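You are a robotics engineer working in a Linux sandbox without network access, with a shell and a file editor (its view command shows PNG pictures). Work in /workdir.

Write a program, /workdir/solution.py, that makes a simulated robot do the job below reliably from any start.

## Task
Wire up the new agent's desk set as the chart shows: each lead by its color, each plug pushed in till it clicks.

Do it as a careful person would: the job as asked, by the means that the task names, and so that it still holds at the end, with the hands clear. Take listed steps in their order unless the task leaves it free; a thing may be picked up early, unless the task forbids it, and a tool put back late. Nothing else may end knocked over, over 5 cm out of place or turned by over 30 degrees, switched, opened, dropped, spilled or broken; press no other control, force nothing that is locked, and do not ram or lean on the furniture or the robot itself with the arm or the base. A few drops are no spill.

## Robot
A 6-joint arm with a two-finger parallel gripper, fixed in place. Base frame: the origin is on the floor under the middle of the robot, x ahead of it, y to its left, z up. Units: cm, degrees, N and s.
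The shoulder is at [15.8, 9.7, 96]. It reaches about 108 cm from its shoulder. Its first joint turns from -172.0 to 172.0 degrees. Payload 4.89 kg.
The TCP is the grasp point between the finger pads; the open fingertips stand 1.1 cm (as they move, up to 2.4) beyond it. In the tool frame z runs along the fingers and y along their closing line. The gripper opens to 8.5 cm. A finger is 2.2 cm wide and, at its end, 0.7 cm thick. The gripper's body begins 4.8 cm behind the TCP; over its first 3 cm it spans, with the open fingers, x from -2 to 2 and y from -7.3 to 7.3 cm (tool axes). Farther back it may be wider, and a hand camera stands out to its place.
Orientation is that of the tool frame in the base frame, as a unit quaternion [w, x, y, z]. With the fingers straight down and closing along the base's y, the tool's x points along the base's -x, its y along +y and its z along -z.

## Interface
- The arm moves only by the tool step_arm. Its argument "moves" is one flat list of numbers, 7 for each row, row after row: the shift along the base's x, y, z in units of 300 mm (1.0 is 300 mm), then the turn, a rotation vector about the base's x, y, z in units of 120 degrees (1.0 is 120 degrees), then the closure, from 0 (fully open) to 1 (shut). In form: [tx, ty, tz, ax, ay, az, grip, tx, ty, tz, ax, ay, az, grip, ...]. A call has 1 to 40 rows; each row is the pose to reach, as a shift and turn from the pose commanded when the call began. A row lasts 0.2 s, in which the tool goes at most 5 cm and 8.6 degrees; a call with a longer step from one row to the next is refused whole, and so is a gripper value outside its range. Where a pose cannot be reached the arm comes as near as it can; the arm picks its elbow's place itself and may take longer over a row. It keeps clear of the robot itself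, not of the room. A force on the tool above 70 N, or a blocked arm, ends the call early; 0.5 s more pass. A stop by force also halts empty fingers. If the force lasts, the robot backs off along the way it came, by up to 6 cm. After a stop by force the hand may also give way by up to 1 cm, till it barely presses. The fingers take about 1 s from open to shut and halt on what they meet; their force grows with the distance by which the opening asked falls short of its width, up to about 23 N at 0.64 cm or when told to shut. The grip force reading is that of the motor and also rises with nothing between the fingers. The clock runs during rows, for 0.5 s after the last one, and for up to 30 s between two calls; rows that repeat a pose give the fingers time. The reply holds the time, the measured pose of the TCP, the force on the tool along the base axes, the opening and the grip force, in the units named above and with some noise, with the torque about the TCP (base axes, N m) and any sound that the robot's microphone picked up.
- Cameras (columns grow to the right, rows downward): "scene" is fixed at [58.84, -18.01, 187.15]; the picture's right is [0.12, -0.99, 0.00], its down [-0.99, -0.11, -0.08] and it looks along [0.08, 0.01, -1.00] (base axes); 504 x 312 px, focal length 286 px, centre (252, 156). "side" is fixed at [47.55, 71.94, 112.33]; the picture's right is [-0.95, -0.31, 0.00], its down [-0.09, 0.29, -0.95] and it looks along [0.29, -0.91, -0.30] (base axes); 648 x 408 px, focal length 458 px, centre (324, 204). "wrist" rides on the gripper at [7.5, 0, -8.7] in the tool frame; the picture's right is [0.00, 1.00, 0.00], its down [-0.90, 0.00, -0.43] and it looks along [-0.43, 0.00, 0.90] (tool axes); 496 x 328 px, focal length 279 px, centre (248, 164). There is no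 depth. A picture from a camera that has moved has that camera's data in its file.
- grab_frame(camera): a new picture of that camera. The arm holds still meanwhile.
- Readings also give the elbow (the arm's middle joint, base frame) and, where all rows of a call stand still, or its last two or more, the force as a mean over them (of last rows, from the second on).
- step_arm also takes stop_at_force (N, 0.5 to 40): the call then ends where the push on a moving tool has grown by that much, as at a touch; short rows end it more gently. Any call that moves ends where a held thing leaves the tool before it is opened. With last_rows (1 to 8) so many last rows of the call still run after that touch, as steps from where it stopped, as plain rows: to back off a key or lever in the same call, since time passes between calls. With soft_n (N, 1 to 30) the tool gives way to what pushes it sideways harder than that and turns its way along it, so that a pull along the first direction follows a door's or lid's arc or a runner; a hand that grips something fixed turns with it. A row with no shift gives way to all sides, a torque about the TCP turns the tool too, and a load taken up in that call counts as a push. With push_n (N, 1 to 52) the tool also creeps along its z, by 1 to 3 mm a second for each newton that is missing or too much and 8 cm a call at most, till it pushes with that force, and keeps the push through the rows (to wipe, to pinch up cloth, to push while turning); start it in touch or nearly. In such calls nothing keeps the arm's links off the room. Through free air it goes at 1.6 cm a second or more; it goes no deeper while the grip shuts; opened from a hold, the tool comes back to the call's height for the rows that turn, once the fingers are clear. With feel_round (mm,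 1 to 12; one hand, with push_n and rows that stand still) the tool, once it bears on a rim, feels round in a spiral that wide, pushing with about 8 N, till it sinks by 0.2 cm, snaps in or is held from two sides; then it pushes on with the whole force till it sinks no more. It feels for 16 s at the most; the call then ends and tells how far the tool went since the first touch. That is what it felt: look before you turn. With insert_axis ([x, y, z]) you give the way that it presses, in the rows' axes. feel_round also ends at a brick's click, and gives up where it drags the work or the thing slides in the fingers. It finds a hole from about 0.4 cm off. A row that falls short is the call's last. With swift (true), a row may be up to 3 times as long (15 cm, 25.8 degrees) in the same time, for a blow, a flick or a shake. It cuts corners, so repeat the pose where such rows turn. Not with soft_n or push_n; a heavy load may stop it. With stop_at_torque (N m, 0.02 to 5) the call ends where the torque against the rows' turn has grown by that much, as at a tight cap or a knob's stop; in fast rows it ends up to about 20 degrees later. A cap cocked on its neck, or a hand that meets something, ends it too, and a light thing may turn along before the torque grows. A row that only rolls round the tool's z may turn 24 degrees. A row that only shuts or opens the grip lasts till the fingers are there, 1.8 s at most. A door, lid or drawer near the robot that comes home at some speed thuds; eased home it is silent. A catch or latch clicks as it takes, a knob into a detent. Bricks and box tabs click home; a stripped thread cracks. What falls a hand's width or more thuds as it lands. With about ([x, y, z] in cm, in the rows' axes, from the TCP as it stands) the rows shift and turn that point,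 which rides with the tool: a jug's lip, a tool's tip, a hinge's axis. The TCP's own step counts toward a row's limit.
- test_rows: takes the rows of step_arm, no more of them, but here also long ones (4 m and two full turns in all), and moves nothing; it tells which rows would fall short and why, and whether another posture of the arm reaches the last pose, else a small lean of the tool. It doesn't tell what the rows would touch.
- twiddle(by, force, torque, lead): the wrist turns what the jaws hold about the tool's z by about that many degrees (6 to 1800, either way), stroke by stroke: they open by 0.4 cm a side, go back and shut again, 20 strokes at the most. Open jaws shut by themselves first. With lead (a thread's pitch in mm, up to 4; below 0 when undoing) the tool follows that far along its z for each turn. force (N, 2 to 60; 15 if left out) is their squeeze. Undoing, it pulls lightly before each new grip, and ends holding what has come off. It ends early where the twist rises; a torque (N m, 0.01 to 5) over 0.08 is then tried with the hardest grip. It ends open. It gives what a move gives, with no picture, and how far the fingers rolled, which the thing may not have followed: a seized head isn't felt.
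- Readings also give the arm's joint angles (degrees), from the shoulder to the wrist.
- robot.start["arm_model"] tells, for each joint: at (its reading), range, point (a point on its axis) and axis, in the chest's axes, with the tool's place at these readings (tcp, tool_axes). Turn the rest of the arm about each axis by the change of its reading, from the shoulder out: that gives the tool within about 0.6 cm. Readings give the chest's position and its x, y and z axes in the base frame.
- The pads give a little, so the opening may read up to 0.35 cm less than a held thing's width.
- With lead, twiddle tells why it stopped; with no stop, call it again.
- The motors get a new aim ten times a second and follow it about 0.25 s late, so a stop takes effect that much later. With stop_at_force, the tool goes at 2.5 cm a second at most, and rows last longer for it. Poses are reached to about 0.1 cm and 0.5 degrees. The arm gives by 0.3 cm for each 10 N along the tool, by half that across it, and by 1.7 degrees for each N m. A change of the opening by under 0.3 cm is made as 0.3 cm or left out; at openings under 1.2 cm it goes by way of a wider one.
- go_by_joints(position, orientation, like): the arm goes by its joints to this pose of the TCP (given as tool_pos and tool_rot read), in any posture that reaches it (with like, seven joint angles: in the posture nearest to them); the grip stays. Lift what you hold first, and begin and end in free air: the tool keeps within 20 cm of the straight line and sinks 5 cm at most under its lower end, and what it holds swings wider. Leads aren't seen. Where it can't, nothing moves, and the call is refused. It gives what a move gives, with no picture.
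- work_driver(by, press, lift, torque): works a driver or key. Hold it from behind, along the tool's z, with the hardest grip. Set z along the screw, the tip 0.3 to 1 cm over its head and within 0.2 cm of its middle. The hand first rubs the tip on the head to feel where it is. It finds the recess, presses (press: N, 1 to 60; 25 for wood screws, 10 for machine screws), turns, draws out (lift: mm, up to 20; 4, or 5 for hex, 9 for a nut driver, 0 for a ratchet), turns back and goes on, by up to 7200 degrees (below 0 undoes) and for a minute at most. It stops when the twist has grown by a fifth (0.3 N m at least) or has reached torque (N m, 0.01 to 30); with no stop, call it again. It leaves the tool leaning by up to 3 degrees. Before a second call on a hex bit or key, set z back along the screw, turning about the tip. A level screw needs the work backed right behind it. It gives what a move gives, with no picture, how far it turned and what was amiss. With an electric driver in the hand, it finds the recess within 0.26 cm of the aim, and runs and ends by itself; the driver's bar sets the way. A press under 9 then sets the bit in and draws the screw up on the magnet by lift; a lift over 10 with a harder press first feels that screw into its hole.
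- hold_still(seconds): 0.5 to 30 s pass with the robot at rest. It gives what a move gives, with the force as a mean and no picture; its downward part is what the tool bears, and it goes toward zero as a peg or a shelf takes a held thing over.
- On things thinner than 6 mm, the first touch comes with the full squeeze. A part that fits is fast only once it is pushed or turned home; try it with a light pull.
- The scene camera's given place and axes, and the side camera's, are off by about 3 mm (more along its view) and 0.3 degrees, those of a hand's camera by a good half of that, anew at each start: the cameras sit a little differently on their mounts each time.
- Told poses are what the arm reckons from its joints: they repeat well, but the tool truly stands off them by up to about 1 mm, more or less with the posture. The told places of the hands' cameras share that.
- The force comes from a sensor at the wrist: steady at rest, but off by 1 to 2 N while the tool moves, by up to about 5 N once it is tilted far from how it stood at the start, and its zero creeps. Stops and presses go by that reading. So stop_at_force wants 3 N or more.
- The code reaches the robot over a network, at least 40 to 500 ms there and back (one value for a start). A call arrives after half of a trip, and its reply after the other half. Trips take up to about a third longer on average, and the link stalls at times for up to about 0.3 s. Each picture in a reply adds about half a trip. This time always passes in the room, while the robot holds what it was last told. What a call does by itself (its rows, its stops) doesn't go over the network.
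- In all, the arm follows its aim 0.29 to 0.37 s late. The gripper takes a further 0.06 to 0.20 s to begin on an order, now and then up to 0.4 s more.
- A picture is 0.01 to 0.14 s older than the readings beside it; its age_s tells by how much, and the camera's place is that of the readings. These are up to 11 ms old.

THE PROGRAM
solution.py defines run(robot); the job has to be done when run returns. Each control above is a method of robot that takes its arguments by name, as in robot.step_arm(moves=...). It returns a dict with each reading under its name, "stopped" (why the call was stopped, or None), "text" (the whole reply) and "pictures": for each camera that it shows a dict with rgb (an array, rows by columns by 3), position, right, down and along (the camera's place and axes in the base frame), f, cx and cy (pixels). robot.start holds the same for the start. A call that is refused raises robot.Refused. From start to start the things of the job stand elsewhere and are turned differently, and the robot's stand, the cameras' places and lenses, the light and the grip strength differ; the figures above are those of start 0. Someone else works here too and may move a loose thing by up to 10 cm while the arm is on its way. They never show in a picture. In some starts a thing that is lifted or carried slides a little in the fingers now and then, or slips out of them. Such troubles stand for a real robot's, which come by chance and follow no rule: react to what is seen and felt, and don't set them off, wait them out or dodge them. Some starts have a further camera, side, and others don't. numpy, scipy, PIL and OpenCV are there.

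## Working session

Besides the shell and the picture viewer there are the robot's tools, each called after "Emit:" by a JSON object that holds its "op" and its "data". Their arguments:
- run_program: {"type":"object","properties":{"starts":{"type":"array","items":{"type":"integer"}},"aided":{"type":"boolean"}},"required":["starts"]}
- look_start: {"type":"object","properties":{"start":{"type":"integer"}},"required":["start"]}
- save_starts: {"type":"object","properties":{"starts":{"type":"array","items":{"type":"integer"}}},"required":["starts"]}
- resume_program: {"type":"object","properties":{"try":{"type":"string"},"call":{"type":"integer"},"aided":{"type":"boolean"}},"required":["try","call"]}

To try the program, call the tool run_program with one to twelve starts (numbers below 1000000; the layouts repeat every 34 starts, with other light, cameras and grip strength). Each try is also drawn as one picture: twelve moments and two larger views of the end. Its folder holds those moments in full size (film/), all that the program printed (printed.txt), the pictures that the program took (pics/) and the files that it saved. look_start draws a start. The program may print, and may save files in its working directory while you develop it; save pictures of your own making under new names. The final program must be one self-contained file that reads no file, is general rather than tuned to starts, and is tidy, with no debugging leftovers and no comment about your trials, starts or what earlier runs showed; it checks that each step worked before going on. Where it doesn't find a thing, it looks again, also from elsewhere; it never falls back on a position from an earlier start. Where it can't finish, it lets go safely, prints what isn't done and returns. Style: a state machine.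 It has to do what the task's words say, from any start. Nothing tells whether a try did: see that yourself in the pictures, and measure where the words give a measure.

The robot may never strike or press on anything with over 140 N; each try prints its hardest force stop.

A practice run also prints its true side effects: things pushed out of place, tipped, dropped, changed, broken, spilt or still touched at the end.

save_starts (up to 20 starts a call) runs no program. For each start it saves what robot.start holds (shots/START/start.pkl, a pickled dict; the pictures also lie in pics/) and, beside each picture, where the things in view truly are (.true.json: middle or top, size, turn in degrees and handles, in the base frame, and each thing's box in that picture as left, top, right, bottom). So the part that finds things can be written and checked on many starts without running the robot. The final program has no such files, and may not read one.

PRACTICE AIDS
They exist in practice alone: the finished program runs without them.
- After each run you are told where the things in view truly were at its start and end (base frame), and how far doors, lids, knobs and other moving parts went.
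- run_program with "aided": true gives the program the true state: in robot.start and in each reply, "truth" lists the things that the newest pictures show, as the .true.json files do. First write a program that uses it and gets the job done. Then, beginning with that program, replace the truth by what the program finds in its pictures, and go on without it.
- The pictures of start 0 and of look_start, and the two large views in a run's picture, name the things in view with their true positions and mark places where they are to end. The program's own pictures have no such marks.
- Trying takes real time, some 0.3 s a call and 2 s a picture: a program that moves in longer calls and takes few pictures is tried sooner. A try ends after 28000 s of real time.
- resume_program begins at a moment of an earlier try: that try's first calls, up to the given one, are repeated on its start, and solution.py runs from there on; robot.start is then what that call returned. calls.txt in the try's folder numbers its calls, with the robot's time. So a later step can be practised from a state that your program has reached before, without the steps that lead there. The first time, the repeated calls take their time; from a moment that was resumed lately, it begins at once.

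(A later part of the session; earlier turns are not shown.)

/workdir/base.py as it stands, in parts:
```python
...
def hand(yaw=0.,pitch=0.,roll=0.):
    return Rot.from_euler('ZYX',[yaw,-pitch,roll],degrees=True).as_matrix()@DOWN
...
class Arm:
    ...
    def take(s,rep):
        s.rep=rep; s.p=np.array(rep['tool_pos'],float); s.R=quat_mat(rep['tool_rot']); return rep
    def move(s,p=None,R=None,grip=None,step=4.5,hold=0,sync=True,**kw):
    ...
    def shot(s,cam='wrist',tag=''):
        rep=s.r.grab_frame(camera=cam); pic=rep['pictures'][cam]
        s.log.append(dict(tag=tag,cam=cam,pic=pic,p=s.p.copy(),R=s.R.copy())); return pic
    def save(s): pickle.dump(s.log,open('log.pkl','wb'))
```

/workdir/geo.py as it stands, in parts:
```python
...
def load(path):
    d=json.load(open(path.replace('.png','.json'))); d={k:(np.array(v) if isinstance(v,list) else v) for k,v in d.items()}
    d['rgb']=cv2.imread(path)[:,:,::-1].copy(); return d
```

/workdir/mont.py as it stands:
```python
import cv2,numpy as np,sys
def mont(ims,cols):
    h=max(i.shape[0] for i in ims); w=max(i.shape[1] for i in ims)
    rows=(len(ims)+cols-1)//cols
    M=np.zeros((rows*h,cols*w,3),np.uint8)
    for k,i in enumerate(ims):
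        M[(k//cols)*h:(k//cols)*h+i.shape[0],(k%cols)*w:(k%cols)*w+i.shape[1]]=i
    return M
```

```bash
cd /workdir; cut -c1-200 runs/004_start0/printed.txt | head -58; python3 -c "
from mont import *
import pickle
L=pickle.load(open('runs/004_start0/log.pkl','rb'))
ims=[]
for l in L:
  if l['cam']=='wrist' and l['tag'] in ('above','shut','front','in','after'):
    ims.append(l['pic']['rgb'][::-1,::-1,::-1][:,68:428].copy())
cv2.imwrite('v/a.png',mont(ims,5))
"
```

```text
pre 3.0 [ 71.98 -12.99  83.94] [-0.7, -0.5, -0.1] [0.05, -0.06, 0.02] 1.52 0.1 None {'mean force': [0.62, -0.35, -0.72]}
low 5.2 [ 72.03 -12.96  77.32] [-0.4, -0.4, -0.5] [0.06, -0.06, 0.04] 1.52 0.0 None {'mean force': [-0.18, -0.28, -0.89]}
touch 7.5 [ 72.04 -12.97  76.62] [-0.3, -0.1, -0.6] [0.03, -0.05, 0.03] 1.52 0.0 stopped in row 8: the force on the tool changed by as much as was asked; the commanded pose now lies on the row's line,
time_s: 7.5
tool_pos: [72.04, -12.97, 76.62]
tool_rot: [0.13, 0.0, 0.992, -0.003]
force: [-0.3, -0.1, -0.6]
torque: [0.03, -0.05, 0.03]
grip_width: 1.52
grasp_force: 0.0
joint angles: [-24.8, 38.8, 0.0, 104.6, 157.1, 84.1, -24.1]
elbow: [30.5, -10.52, 129.1]
joints allow a turn about the tool's z of: [200.0, -150.0]
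chest position: [-0.01, -0.01, 96.0]
chest axes: [[1.0, 0.0, 0.0], [0.0, 1.0, 0.0], [0.0, 0.0, 1.0]]
stopped in row 8: the force on the tool changed by as much as was asked; the commanded pose now lies on the row's line, as far along as the tool got
still 8.8 [ 72.04 -12.97  76.62] [-0.4, -0.1, -0.7] [0.02, -0.04, 0.03] 1.52 0.0 None {'mean force': [-0.39, -0.08, -0.66]}
above 12.6 [ 71.95 -19.43  81.66] [-0.2, 0.9, -0.9] [-0.12, -0.03, -0.04] 3.23 0.0 None {}
at 14.5 [ 71.85 -19.5   76.59] [-0.9, 0.0, 0.0] [0.01, -0.11, 0.01] 3.23 0.1 None {}
shut 16.7 [ 71.88 -19.53  76.72] [-0.9, 0.0, -0.5] [0.0, -0.13, -0.01] 1.47 22.9 None {'mean force': [-1.01, 0.25, -0.7]}
lift 18.5 [ 71.88 -19.52  80.64] [-0.5, 0.3, -1.0] [-0.04, -0.09, -0.03] 1.47 22.5 None {}
front 24.4 [82.61 -0.54 79.34] [-0.6, 0.6, -1.0] [-0.09, -0.1, -0.01] 1.47 22.7 None {}
in0 26.7 [82.83 -0.53 79.32] [-0.6, 0.3, -0.7] [-0.05, -0.09, 0.0] 1.47 23.0 None {'mean force': [-0.56, 0.36, -0.75]}
in1 28.3 [83.12 -0.53 79.31] [0.0, 1.0, -1.0] [-0.16, -0.02, -0.03] 1.47 22.9 None {'mean force': [-0.26, 0.89, -1.05]}
in2 29.9 [83.35 -0.54 79.37] [-2.0, 0.5, -0.7] [-0.1, 0.03, -0.03] 1.47 22.5 None {'mean force': [-1.51, 0.57, -0.78]}
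in3 31.5 [83.47 -0.51 79.34] [-4.4, 0.5, -0.7] [-0.13, 0.06, -0.03] 1.47 23.0 None {'mean force': [-4.24, 0.36, -0.64]}
in4 33.1 [83.78 -0.54 79.37] [-4.7, 0.3, 0.2] [-0.03, -0.04, 0.02] 1.47 22.3 None {'mean force': [-4.58, 0.62, 0.12]}
in5 34.6 [83.89 -0.51 79.35] [-9.3, -0.5, 0.9] [-0.08, 0.03, -0.03] 1.47 22.6 None {'mean force': [-8.79, -0.35, 0.93]}
in6 36.2 [84.03 -0.56 79.36] [-13.9, 0.7, 1.8] [-0.05, 0.14, 0.0] 1.47 22.8 None {'mean force': [-13.57, 0.54, 1.76]}
in7 37.8 [84.4  -0.56 79.35] [-7.7, 0.6, 0.3] [-0.09, -0.04, -0.01] 1.47 23.3 None {'mean force': [-7.59, 0.68, 0.37], 'heard': 'snap'}
in8 39.4 [84.42 -0.55 79.36] [-13.9, -1.2, 1.6] [-0.09, 0.05, -0.01] 1.47 22.7 None {'mean force': [-13.61, -0.98, 1.58]}
in9 40.9 [84.45 -0.56 79.38] [-23.9, -0.1, 3.4] [-0.08, 0.19, 0.02] 1.47 22.9 None {'mean force': [-23.54, -0.01, 3.2]}
in10 42.5 [84.52 -0.55 79.33] [-28.7, -0.5, 2.6] [-0.11, 0.35, 0.0] 1.47 22.4 None {'mean force': [-28.59, -0.28, 2.74]}
open 46.0 [84.51 -0.55 79.33] [-0.5, 0.5, -1.2] [-0.08, -0.11, 0.0] 2.79 0.1 None {'mean force': [-0.68, 0.66, -1.19]}
above 52.0 [ 78.48 -50.66  81.66] [-0.6, 0.1, -0.6] [-0.02, -0.07, -0.01] 3.19 0.0 None {}
at 54.0 [ 78.46 -50.65  76.68] [-0.4, 0.4, -1.0] [-0.06, -0.06, -0.02] 3.19 0.0 None {}
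shut 56.1 [ 78.46 -50.65  76.7 ] [-0.3, 0.4, -0.7] [-0.07, -0.05, -0.02] 1.67 23.2 None {'mean force': [-0.37, 0.56, -0.77]}
lift 57.9 [ 78.47 -50.68  80.56] [-0.7, 0.4, -0.9] [-0.05, -0.08, -0.03] 1.67 23.4 None {}
front 63.9 [ 83.02 -30.07  79.43] [-0.5, 0.1, -0.5] [-0.04, -0.07, 0.01] 1.67 23.2 None {}
in0 66.4 [ 83.26 -30.04  79.42] [-1.0, -0.2, -1.1] [0.02, -0.16, 0.02] 1.67 22.4 None {'mean force': [-0.76, -0.06, -0.92]}
in1 68.0 [ 83.48 -30.11  79.52] [-2.8, 0.4, 1.6] [-0.05, -0.14, -0.01] 1.67 22.6 None {'mean force': [-2.42, 0.44, 0.96]}
in2 69.5 [ 83.65 -30.12  79.52] [-5.3, -0.2, 2.0] [-0.05, -0.12, -0.01] 1.67 22.8 None {'mean force': [-5.12, -0.21, 2.01]}
in3 71.1 [ 83.73 -30.09  79.52] [-9.4, -0.1, 2.6] [-0.01, -0.03, 0.0] 1.67 22.5 None {'mean force': [-9.17, 0.24, 2.63]}
in4 72.6 [ 83.94 -30.08  79.51] [-12.1, 2.3, 2.8] [-0.05, 0.08, 0.03] 1.67 22.4 None {'mean force': [-11.95, 2.19, 2.79]}
in5 74.4 [ 84.38 -30.08  79.52] [-8.2, 0.9, 0.9] [-0.02, -0.04, 0.01] 1.67 22.5 None {'mean force': [-9.0, 1.16, 1.11], 'heard': 'snap'}
in6 76.0 [ 84.4  -30.07  79.53] [-14.6, -0.3, 2.1] [-0.03, 0.06, -0.06] 1.67 22.7 None {'mean force': [-14.33, -0.05, 2.13]}
in7 77.5 [ 84.42 -30.07  79.54] [-20.9, 1.6, 3.9] [0.0, 0.13, -0.05] 1.67 22.4 None {'mean force': [-20.55, 1.63, 3.83]}
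in8 79.1 [ 84.47 -30.06  79.52] [-27.2, 1.9, 4.3] [0.02, 0.26, -0.04] 1.72 22.4 None {'mean force': [-26.82, 1.98, 4.4]}
in9 80.6 [ 84.65 -30.05  79.47] [-29.3, 2.2, 4.6] [-0.04, 0.4, -0.07] 1.72 22.8 None {'mean force': [-29.08, 2.42, 4.48]}
open 83.9 [ 84.64 -30.05  79.47] [-1.1, 0.6, -0.6] [-0.1, -0.14, -0.02] 2.79 0.1 None {'mean force': [-1.05, 0.54, -0.47]}
above 90.0 [71.37 18.67 81.73] [-0.9, 0.7, -0.5] [-0.1, -0.13, -0.02] 3.19 0.0 None {}
at 92.0 [71.37 18.55 76.59] [-0.6, 0.7, -0.2] [-0.09, -0.08, -0.01] 3.19 0.0 None {}
shut 94.2 [71.35 18.57 76.66] [-0.4, 0.6, -0.9] [-0.1, -0.07, -0.02] 1.08 23.1 None {'mean force': [-0.54, 0.69, -0.84]}
lift 95.9 [71.34 18.56 80.67] [-0.4, 0.6, -0.8] [-0.09, -0.07, -0.04] 1.08 22.4 None {}
front 101.3 [82.54  5.45 79.23] [-1.2, 0.5, -0.9] [-0.1, -0.16, -0.02] 1.08 22.3 None {}
in0 103.7 [82.73  5.46 79.24] [-0.8, 1.1, -0.6] [-0.16, -0.09, -0.03] 1.08 23.1 None {'mean force': [-0.81, 0.97, -0.55]}
in1 105.2 [83.04  5.38 79.25] [-0.9, 0.8, -0.6] [-0.1, -0.11, -0.03] 1.08 22.4 None {'mean force': [-0.86, 0.76, -0.56]}
in2 106.8 [83.24  5.47 79.4 ] [-2.8, 1.1, 1.2] [-0.07, -0.02, -0.01] 1.08 23.1 None {'mean force': [-4.44, 1.08, 0.97]}
```

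View /workdir/v/a.png

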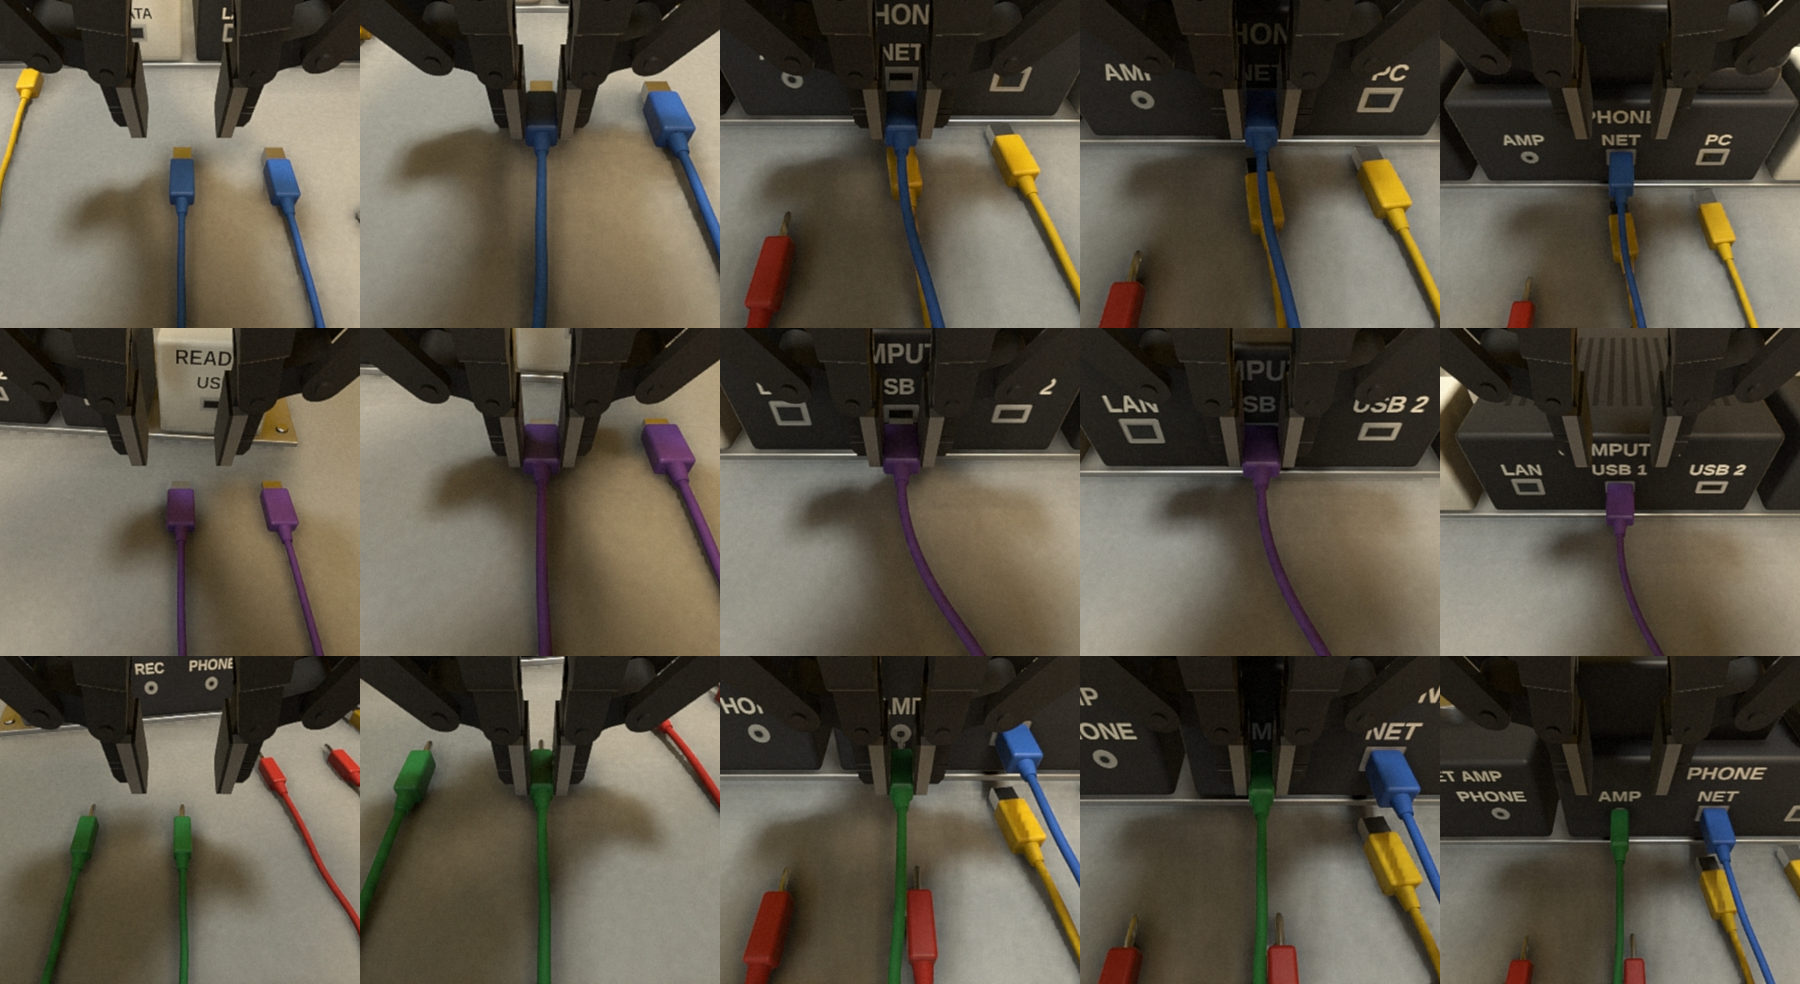

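View /workdir/runs/004_start0/film.png

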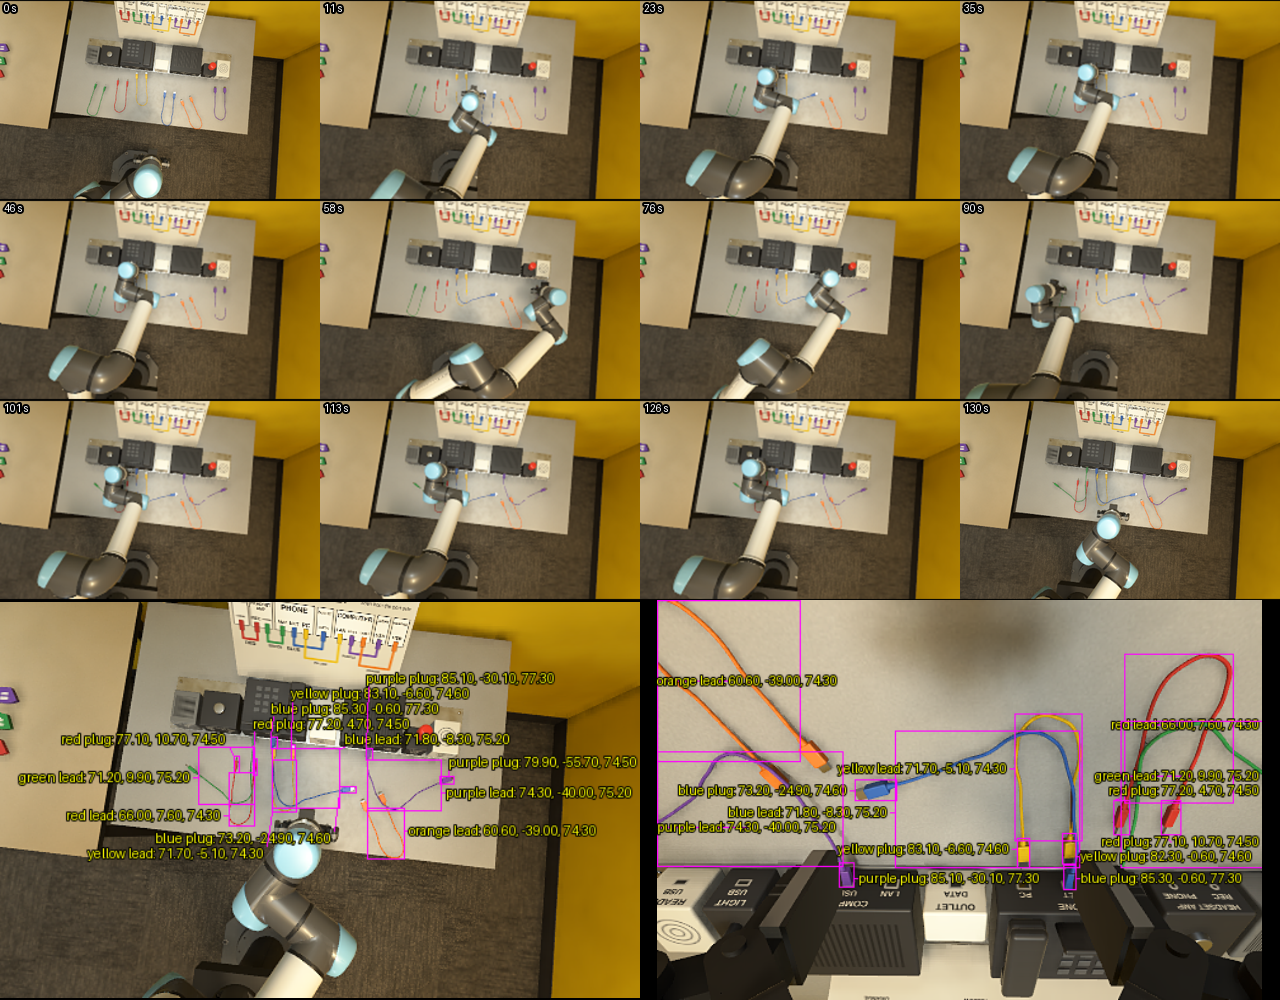

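```bash
cd /workdir; cat >> base.py <<'E'
def say(a,t):
    r=a.rep; print(t,r['time_s'],a.p,r.get('mean force',r['force']),r['torque'],r['grip_width'],(r['stopped'] or '')[:60],r.get('heard',''))
def G(w): return 1-w/8.5
E
cp base.py solution.py; cat >> solution.py <<'E'
def run(robot):
    a=Arm(robot)
    P=15
    r=robot.test_rows(moves=[1.0,-1.0,-1.0,0,0,0,0, 1.6,-1.8,-1.0,0,0,0,0]); print(r)
    r=robot.test_rows(moves=[1.0,0,-1.0,0,0,0,0]); print(r)
    a.move([72,-13,84],hand(0,P),grip=G(3.2))
    def do(C,yaw,port,tip,h):
        u=np.array([np.cos(np.radians(yaw)),np.sin(np.radians(yaw)),0])
        T=np.array([C[0],C[1],76.72])-0.72*u
        a.move(T+[0,0,5],hand(yaw,P),grip=G(3.2),hold=1)
        a.move(T,hand(yaw,P),hold=1)
        a.move(grip=1,hold=3); say(a,'shut')
        dz=a.p[2]-(74+h/2)
        a.move(T+[0,0,4],hand(yaw,P),hold=1)
        Q=np.array([86.63-tip-1.3-0.72,port,77.3+dz])
        a.move(Q+[-3,0,1],hand(0,P),step=2.5); a.move(Q+[-0.6,0,0],hand(0,P),hold=1)
        for dy,dzz in [(0,0),(0.15,0),(0.25,0),(0.35,0),(-0.25,0),(0,0.15),(0,0.25),(0,0.35),(0,-0.25),(0,-0.35),(.2,.2)]:
            o=np.array([0,dy,dzz])
            a.move(Q+o+[-0.6,0,0],hand(0,P),hold=1); p0=a.p-Q
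            a.move(a.cp+[1.0,0,0],step=0.2,sync=False,hold=3); print(np.round(p0,2),'->',np.round(a.p-Q,2),a.rep['mean force'],a.rep['torque'],a.rep.get('heard'))
            a.move(a.cp-[1.0,0,0],step=0.3,sync=False)
        a.shot(tag='front')
        a.move(Q+[-0.3,0.35,0.2],hand(0,P),hold=1)
        a.take(robot.step_arm(moves=[0,0,0,0,0,0,1]*3,push_n=19,feel_round=6,insert_axis=[1,0,0])); print(a.rep['text'],a.p-Q)
        a.shot(tag='in')
        a.move(grip=G(2.8),hold=3); say(a,'open')
        a.move(a.p+[-1.5,0,5]); a.shot(tag='after')
    do((72.6,-19.5),0,-0.58,1.4,1.3)
    do((79.2,-50.6),5,-30.1,1.0,1.0)
    do((72.05,18.44),-10,5.42,1.5,1.1)
    # cord tests: land on the red cord, then pinch it
    a.move([65,10.7,82],hand(0,P),grip=G(1.0)); a.move([65,10.7,77.8],hold=1); a.shot(tag='cord')
    a.move([65,10.7+0.85,77.8],hold=1)
    a.move([65,10.7+0.85,76.2],step=0.1,stop_at_force=4); say(a,'cord touch'); a.shot(tag='cord')
    a.move([65,10.7,79],grip=G(3));a.move([65,10.7,76.72],hold=1); a.move(grip=1,hold=3); say(a,'cord pinch'); a.shot(tag='cord')
    a.move([63,10.7,80],hold=1); say(a,'cord lift'); a.shot(tag='cord'); a.shot('side'); a.move([63,10.7,77],hold=1);a.move(grip=G(3),hold=2)
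    a.move([60,-15,100],hand(0,10),grip=0); a.shot(tag='end')
    a.save()
E
```

```text
(no output)
```

Emit:
{"op": "run_program", "data": {"starts": [0]}}

```text
start 0: the program ran to its end; ended at 301 s after 158 calls; force stops 0; side effects: none; picture: runs/005_start0/film.png
truly, at the start (base frame, cm): red lead middle [66.0, 7.6, 74.3]; red plug middle [77.1, 10.7, 74.5], turned -89.0 degrees; red plug middle [77.2, 4.7, 74.5], turned -89.0 degrees; green lead middle [61.8, 23.3, 74.3]; green plug middle [73.3, 24.3, 74.5], turned -100.0 degrees; green plug middle [72.3, 18.4, 74.5], turned -100.0 degrees; blue lead middle [61.6, -22.4, 74.3]; blue plug middle [72.8, -19.5, 74.6], turned -90.0 degrees; blue plug middle [72.7, -25.5, 74.6], turned -90.0 degrees; yellow lead middle [71.7, -5.1, 74.3]; yellow plug middle [82.3, -0.6, 74.6], turned -82.0 degrees; yellow plug middle [83.1, -6.6, 74.6], turned -82.0 degrees; purple lead middle [68.5, -54.6, 74.3]; purple plug middle [79.2, -50.6, 74.5], turned -85.0 degrees; purple plug middle [79.7, -56.6, 74.5], turned -85.0 degrees; orange lead middle [60.6, -39.0, 74.3]
truly, at the end (base frame, cm): red lead middle [66.1, 7.5, 74.3]; red plug middle [77.1, 10.9, 74.5], turned -94.0 degrees; red plug middle [77.3, 4.7, 74.5], turned -85.0 degrees; green lead middle [71.4, 9.0, 75.1]; green plug middle [75.5, 21.0, 74.5], turned -31.0 degrees; green plug middle [85.3, 5.5, 77.3], turned -90.0 degrees; blue lead middle [71.4, -8.4, 75.3]; blue plug middle [84.6, -0.6, 77.4], turned -89.0 degrees; blue plug middle [73.2, -24.9, 74.6], turned -163.0 degrees; yellow lead middle [71.7, -5.1, 74.3]; yellow plug middle [82.3, -0.6, 74.6], turned -82.0 degrees; yellow plug middle [83.1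, -6.6, 74.6], turned -82.0 degrees; purple lead middle [73.7, -39.7, 75.1]; purple plug middle [84.5, -30.2, 77.2], turned -86.0 degrees; purple plug middle [79.7, -54.9, 74.5], turned -149.0 degrees; orange lead middle [60.6, -39.0, 74.3]
s z of: [200.0, -140.0]
the tool went since the first touch: [0.86, -0.31, 0.37]
chest position: [-0.01, -0.01, 96.0]
chest axes: [[1.0, 0.0001, 0.0], [-0.0001, 1.0, 0.0], [0.0, 0.0, 1.0]]
stopped in row 3: it sank and bears again, or is held from two sides; the commanded pose is now the measured one [0.88 0.03 0.53]
open 181.3 [ 84.53 -30.1   80.05] [-0.43, 0.38, -0.43] [-0.06, -0.02, 0.01] 2.79  
shut 190.5 [71.37 18.57 76.74] [-0.74, 1.06, -0.62] [-0.13, -0.1, -0.02] 1.08  
[-0.61 -0.02  0.  ] -> [ 0.26  0.01 -0.02] [-4.8, 0.16, -1.03] [-0.06, -0.1, -0.04] None
[-0.65  0.12  0.08] -> [0.26 0.05 0.01] [-4.37, -0.23, -1.12] [-0.17, -0.09, -0.09] None
[-0.62  0.25 -0.03] -> [ 0.27  0.07 -0.01] [-6.1, -2.44, -0.9] [-0.18, -0.07, -0.12] None
[-0.63  0.4  -0.03] -> [-0.1   0.38  0.  ] [-17.08, -0.23, 2.33] [-0.16, 0.16, -0.09] None
[-0.61 -0.27 -0.02] -> [-0.1  -0.29  0.04] [-16.57, -0.24, 2.09] [-0.14, 0.19, -0.07] None
[-0.63  0.    0.11] -> [0.22 0.04 0.03] [-3.87, 1.96, -3.35] [-0.02, 0.1, 0.04] None
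[-0.63  0.09  0.23] -> [0.22 0.04 0.01] [-5.3, 0.11, -3.64] [-0.07, 0.09, -0.03] None
[-0.62  0.05  0.34] -> [-0.09  0.    0.33] [-15.77, -0.51, 2.35] [-0.17, 0.23, -0.07] None
[-0.6   0.   -0.18] -> [ 0.01  0.   -0.12] [-14.01, 0.66, 3.2] [-0.26, 0.11, -0.08] None
[-0.63  0.02 -0.39] -> [-0.1   0.04 -0.37] [-17.29, 0.46, 1.93] [-0.03, 0.16, 0.01] None
[-0.61  0.32  0.22] -> [-0.1   0.26  0.24] [-17.07, 1.13, 2.39] [-0.1, 0.16, -0.02] None
time_s: 268.9
tool_pos: [84.56, 5.49, 79.67]
tool_rot: [0.092, 0.001, 0.996, -0.005]
force: [-4.0, -0.2, -1.1]
mean force: [-8.26, 0.7, 0.09]
torque: [-0.02, -0.2, 0.03]
grip_width: 1.08
grasp_force: 23.0
joint angles: [-5.9, 47.8, 0.0, 77.9, 136.2, 89.6, -5.7]
elbow: [37.4, -2.6, 124.49]
joints allow a turn about the tool's z of: [180.0, -170.0]
the tool went since the first touch: [1.55, -0.3, -0.07]
chest position: [-0.01, -0.01, 96.0]
chest axes: [[1.0, 0.0, 0.0], [0.0, 1.0, 0.0], [0.0, 0.0, 1.0]]
heard: snap
stopped in row 3: it sank and bears again, or is held from two sides; the commanded pose is now the measured one [1.45 0.07 0.18]
open 271.5 [84.56  5.49 79.67] [-1.2, -0.03, -0.54] [-0.01, -0.15, 0.0] 2.79  
cord touch 281.4 [65.   11.57 77.12] [-0.3, 0.3, 1.5] [-0.06, -0.05, -0.01] 0.99 stopped in row 11: the force on the tool changed by as much  
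cord pinch 291.8 [65.02 10.65 76.89] [-0.07, 0.14, 4.04] [-0.11, 0.02, -0.02] 0.29  
cord lift 293.6 [62.97 10.69 79.8 ] [-0.7, 0.4, -1.0] [-0.05, -0.16, -0.01] 0.24
```

```bash
cd /workdir; cut -c1-420 runs/005_start0/printed.txt | grep -v -E "^(chest|elbow|joint|grasp|grip_w|torque|time_s)" | head -48; python3 -c "
from mont import *
import pickle
L=pickle.load(open('runs/005_start0/log.pkl','rb'))
ims=[]
for l in L:
  if l['cam']=='wrist' and l['tag'] in ('after','cord','end'):
    ims.append(l['pic']['rgb'][::-1,::-1,::-1].copy())
cv2.imwrite('v/a.png',mont(ims,3))
"
```

```text
{'stopped': None, 'text': 'would fall short: row 2 (row 2: joint 3 at its end (1 is at the shoulder); short by 17.6 cm and 0.0 degrees; no clear posture reaches the last pose from here)', 'would fall short': 'row 2 (row 2: joint 3 at its end (1 is at the shoulder); short by 17.6 cm and 0.0 degrees; no clear posture reaches the last pose from here)', 'pictures': {}}
{'stopped': None, 'text': 'every row is in reach', 'every row is in reach': '', 'pictures': {}}
shut 8.7 [ 71.88 -19.5   76.76] [-0.15, 0.28, -0.82] [0.0, -0.03, -0.01] 1.47  
[-0.57 -0.01  0.05] -> [ 0.31  0.01 -0.01] [-4.32, -0.27, -1.22] [0.0, 0.03, 0.0] None
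[-0.62  0.17  0.03] -> [ 0.25  0.07 -0.01] [-4.66, -1.81, -1.35] [-0.06, 0.02, -0.04] None
[-0.65  0.31  0.03] -> [-0.06  0.31  0.03] [-17.23, -1.11, 1.98] [-0.12, 0.15, -0.01] None
[-0.61  0.33 -0.03] -> [-0.05  0.29  0.05] [-14.29, -1.11, 0.92] [-0.08, 0.14, 0.02] None
[-0.64 -0.28  0.03] -> [-0.03 -0.27  0.  ] [-14.54, 1.84, 0.61] [-0.14, 0.14, -0.06] None
[-0.65 -0.01  0.14] -> [0.27 0.03 0.06] [-3.15, -0.12, -2.62] [-0.04, 0.04, -0.02] None
[-0.61 -0.07  0.24] -> [ 0.22 -0.02  0.04] [-4.49, 3.24, -3.5] [-0.11, 0.11, 0.04] None
[-0.63 -0.06  0.4 ] -> [0.25 0.   0.14] [-5.76, 0.14, -4.5] [0.08, 0.14, 0.04] None
[-0.64 -0.08 -0.26] -> [ 0.   -0.03 -0.23] [-14.4, 1.16, 0.88] [-0.03, 0.15, -0.01] None
[-0.63  0.07 -0.36] -> [ 0.    0.02 -0.31] [-13.82, -1.31, 1.57] [-0.02, 0.13, -0.01] None
[-0.58  0.25  0.22] -> [0.23 0.11 0.17] [-5.49, -3.2, -0.81] [-0.14, 0.01, -0.11] None
tool_pos: [83.96, -0.53, 79.69]
tool_rot: [0.104, 0.001, 0.995, -0.002]
force: [-4.4, -1.2, 0.6]
mean force: [-7.9, 0.85, -0.4]
the tool went since the first touch: [0.78, -0.34, 0.04]
stopped in row 3: it sank and bears again, or is held from two sides; the commanded pose is now the measured one [0.75 0.05 0.28]
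open 89.3 [83.95 -0.54 79.68] [-0.81, -0.07, -0.38] [0.0, -0.06, -0.01] 2.79  
shut 98.4 [ 78.52 -50.64  76.75] [-0.76, -0.09, -0.24] [0.01, -0.1, 0.0] 1.67  
[-0.59 -0.02 -0.07] -> [0.22 0.02 0.02] [-8.99, 1.74, 2.24] [-0.05, 0.03, 0.02] None
[-0.6   0.15 -0.01] -> [ 0.19  0.11 -0.01] [-6.29, 0.13, 1.39] [-0.12, -0.03, -0.04] None
[-0.64  0.22 -0.01] -> [0.15 0.12 0.02] [-7.98, -1.71, 0.72] [-0.23, -0.07, -0.11] None
[-0.54  0.33 -0.04] -> [0.   0.39 0.01] [-13.64, 2.58, 1.33] [-0.02, 0.19, 0.1] None
[-0.63 -0.21  0.06] -> [-0.03 -0.25  0.08] [-12.58, 1.03, 0.97] [-0.11, 0.17, -0.06] None
[-0.59 -0.01  0.13] -> [0.2  0.03 0.04] [-6.29, 0.58, -1.02] [-0.17, 0.08, -0.04] None
[-0.58  0.01  0.22] -> [0.25 0.03 0.08] [-5.79, 0.03, -1.71] [-0.12, 0.13, -0.04] None
[-0.57 -0.01  0.31] -> [0.22 0.06 0.11] [-6.84, 0.54, -3.74] [-0.16, 0.01, -0.05] None
[-0.61  0.04 -0.28] -> [ 0.    0.04 -0.29] [-12.9, 0.52, 1.27] [-0.11, 0.14, 0.01] None
[-0.62  0.04 -0.29] -> [ 0.02  0.01 -0.35] [-13.08, 0.25, 0.66] [-0.08, 0.16, 0.01] None
[-0.62  0.22  0.21] -> [0.03 0.23 0.15] [-11.16, 1.86, 0.71] [-0.1, 0.1, 0.06] None
tool_pos: [84.49, -30.07, 80.08]
tool_rot: [0.05, -0.005, 0.999, 0.0]
force: [-0.9, -0.6, -1.8]
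mean force: [-10.27, 0.46, -0.38]
the tool went since the first touch: [0.86, -0.31, 0.37]
stopped in row 3: it sank and bears again, or is held from two sides; the commanded pose is now the measured one [0.88 0.03 0.53]
open 181.3 [ 84.53 -30.1   80.05] [-0.43, 0.38, -0.43] [-0.06, -0.02, 0.01] 2.79  
shut 190.5 [71.37 18.57 76.74] [-0.74, 1.06, -0.62] [-0.13, -0.1, -0.02] 1.08  
[-0.61 -0.02  0.  ] -> [ 0.26  0.01 -0.02] [-4.8, 0.16, -1.03] [-0.06, -0.1, -0.04] None
[-0.65  0.12  0.08] -> [0.26 0.05 0.01] [-4.37, -0.23, -1.12] [-0.17, -0.09, -0.09] None
[-0.62  0.25 -0.03] -> [ 0.27  0.07 -0.01] [-6.1, -2.44, -0.9] [-0.18, -0.07, -0.12] None
[-0.63  0.4  -0.03] -> [-0.1   0.38  0.  ] [-17.08, -0.23, 2.33] [-0.16, 0.16, -0.09] None
[-0.61 -0.27 -0.02] -> [-0.1  -0.29  0.04] [-16.57, -0.24, 2.09] [-0.14, 0.19, -0.07] None
[-0.63  0.    0.11] -> [0.22 0.04 0.03] [-3.87, 1.96, -3.35] [-0.02, 0.1, 0.04] None
[-0.63  0.09  0.23] -> [0.22 0.04 0.01] [-5.3, 0.11, -3.64] [-0.07, 0.09, -0.03] None
```

View /workdir/v/a.png

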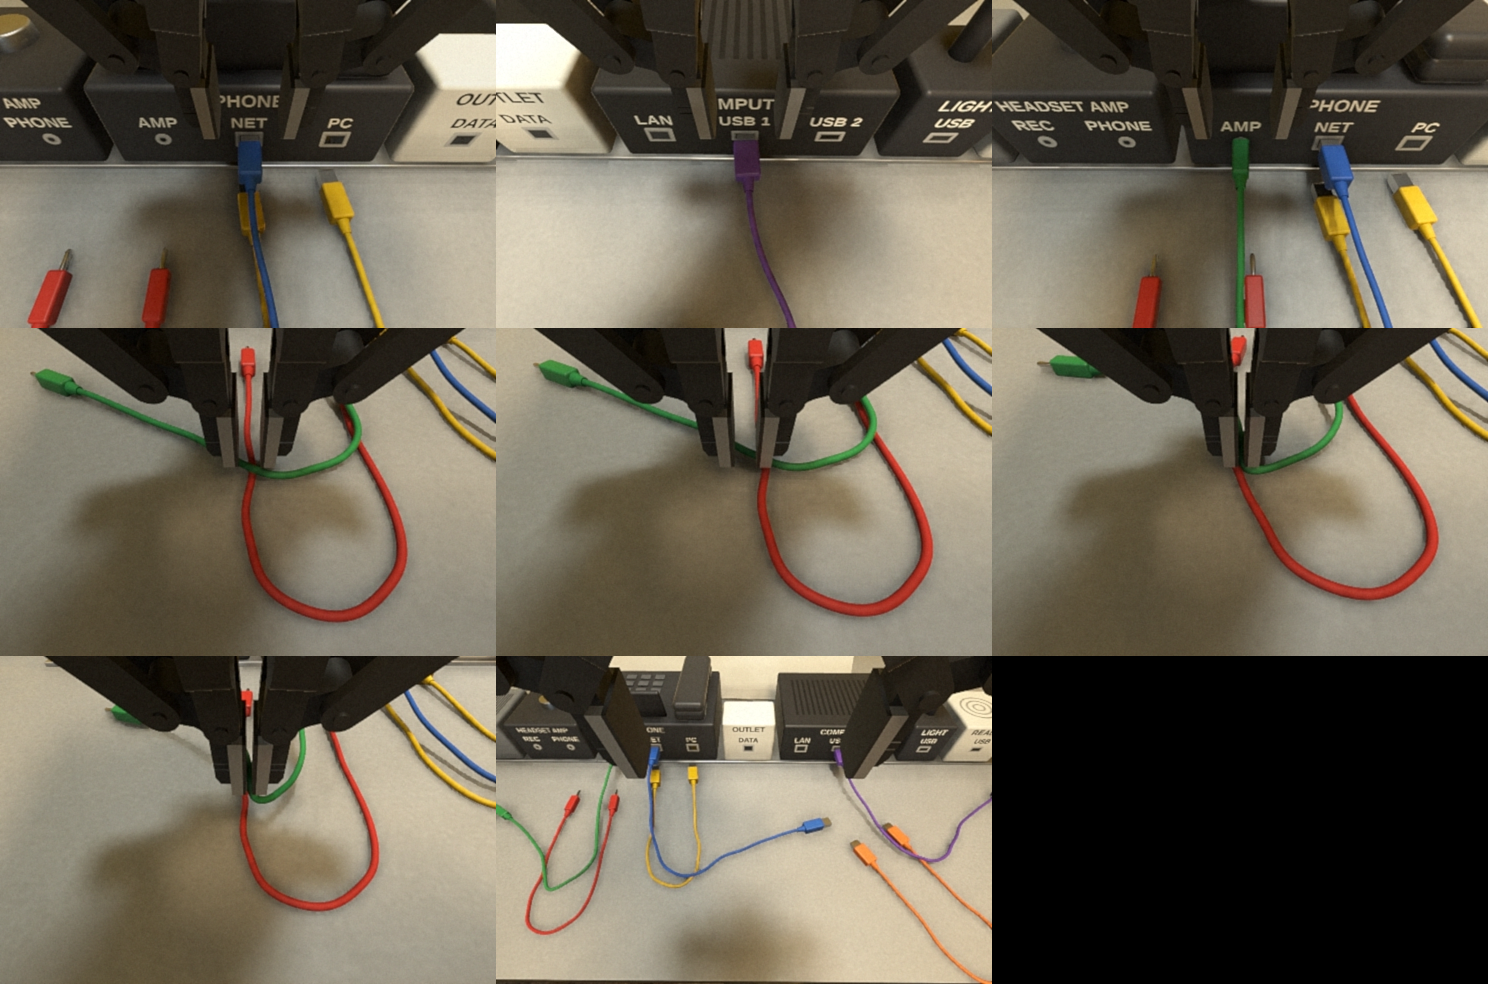

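```bash
cd /workdir; cp base.py solution.py; cat >> solution.py <<'E'
def run(robot):
    a=Arm(robot)
    a.move([48,-20,108],hand(0,28),hold=1); a.shot(tag='first')
    a.move([52,-20,108],hand(0,55),hold=1); a.shot(tag='chart')
    for y in [8,-20,-48]:
        a.move([62,y,98],hand(0,0),hold=1); a.shot(tag='table')
    for y in [-52,-34,-16,2,15]:
        a.move([65,y,86],hand(0,28),hold=1); a.shot(tag='port')
    a.save()
E
python3 -c "
from mont import *
ims=[]
for s in range(34):
    im=cv2.imread(f'shots/{s}/pics/000_wrist.png')[::-1,::-1]; im=cv2.resize(im,None,fx=0.6,fy=0.6,interpolation=cv2.INTER_AREA)
    cv2.putText(im,str(s),(5,190),0,0.6,(255,255,255),1); ims.append(im)
cv2.imwrite('v/a.png',mont(ims,6))
"
```

```text
(no output)
```

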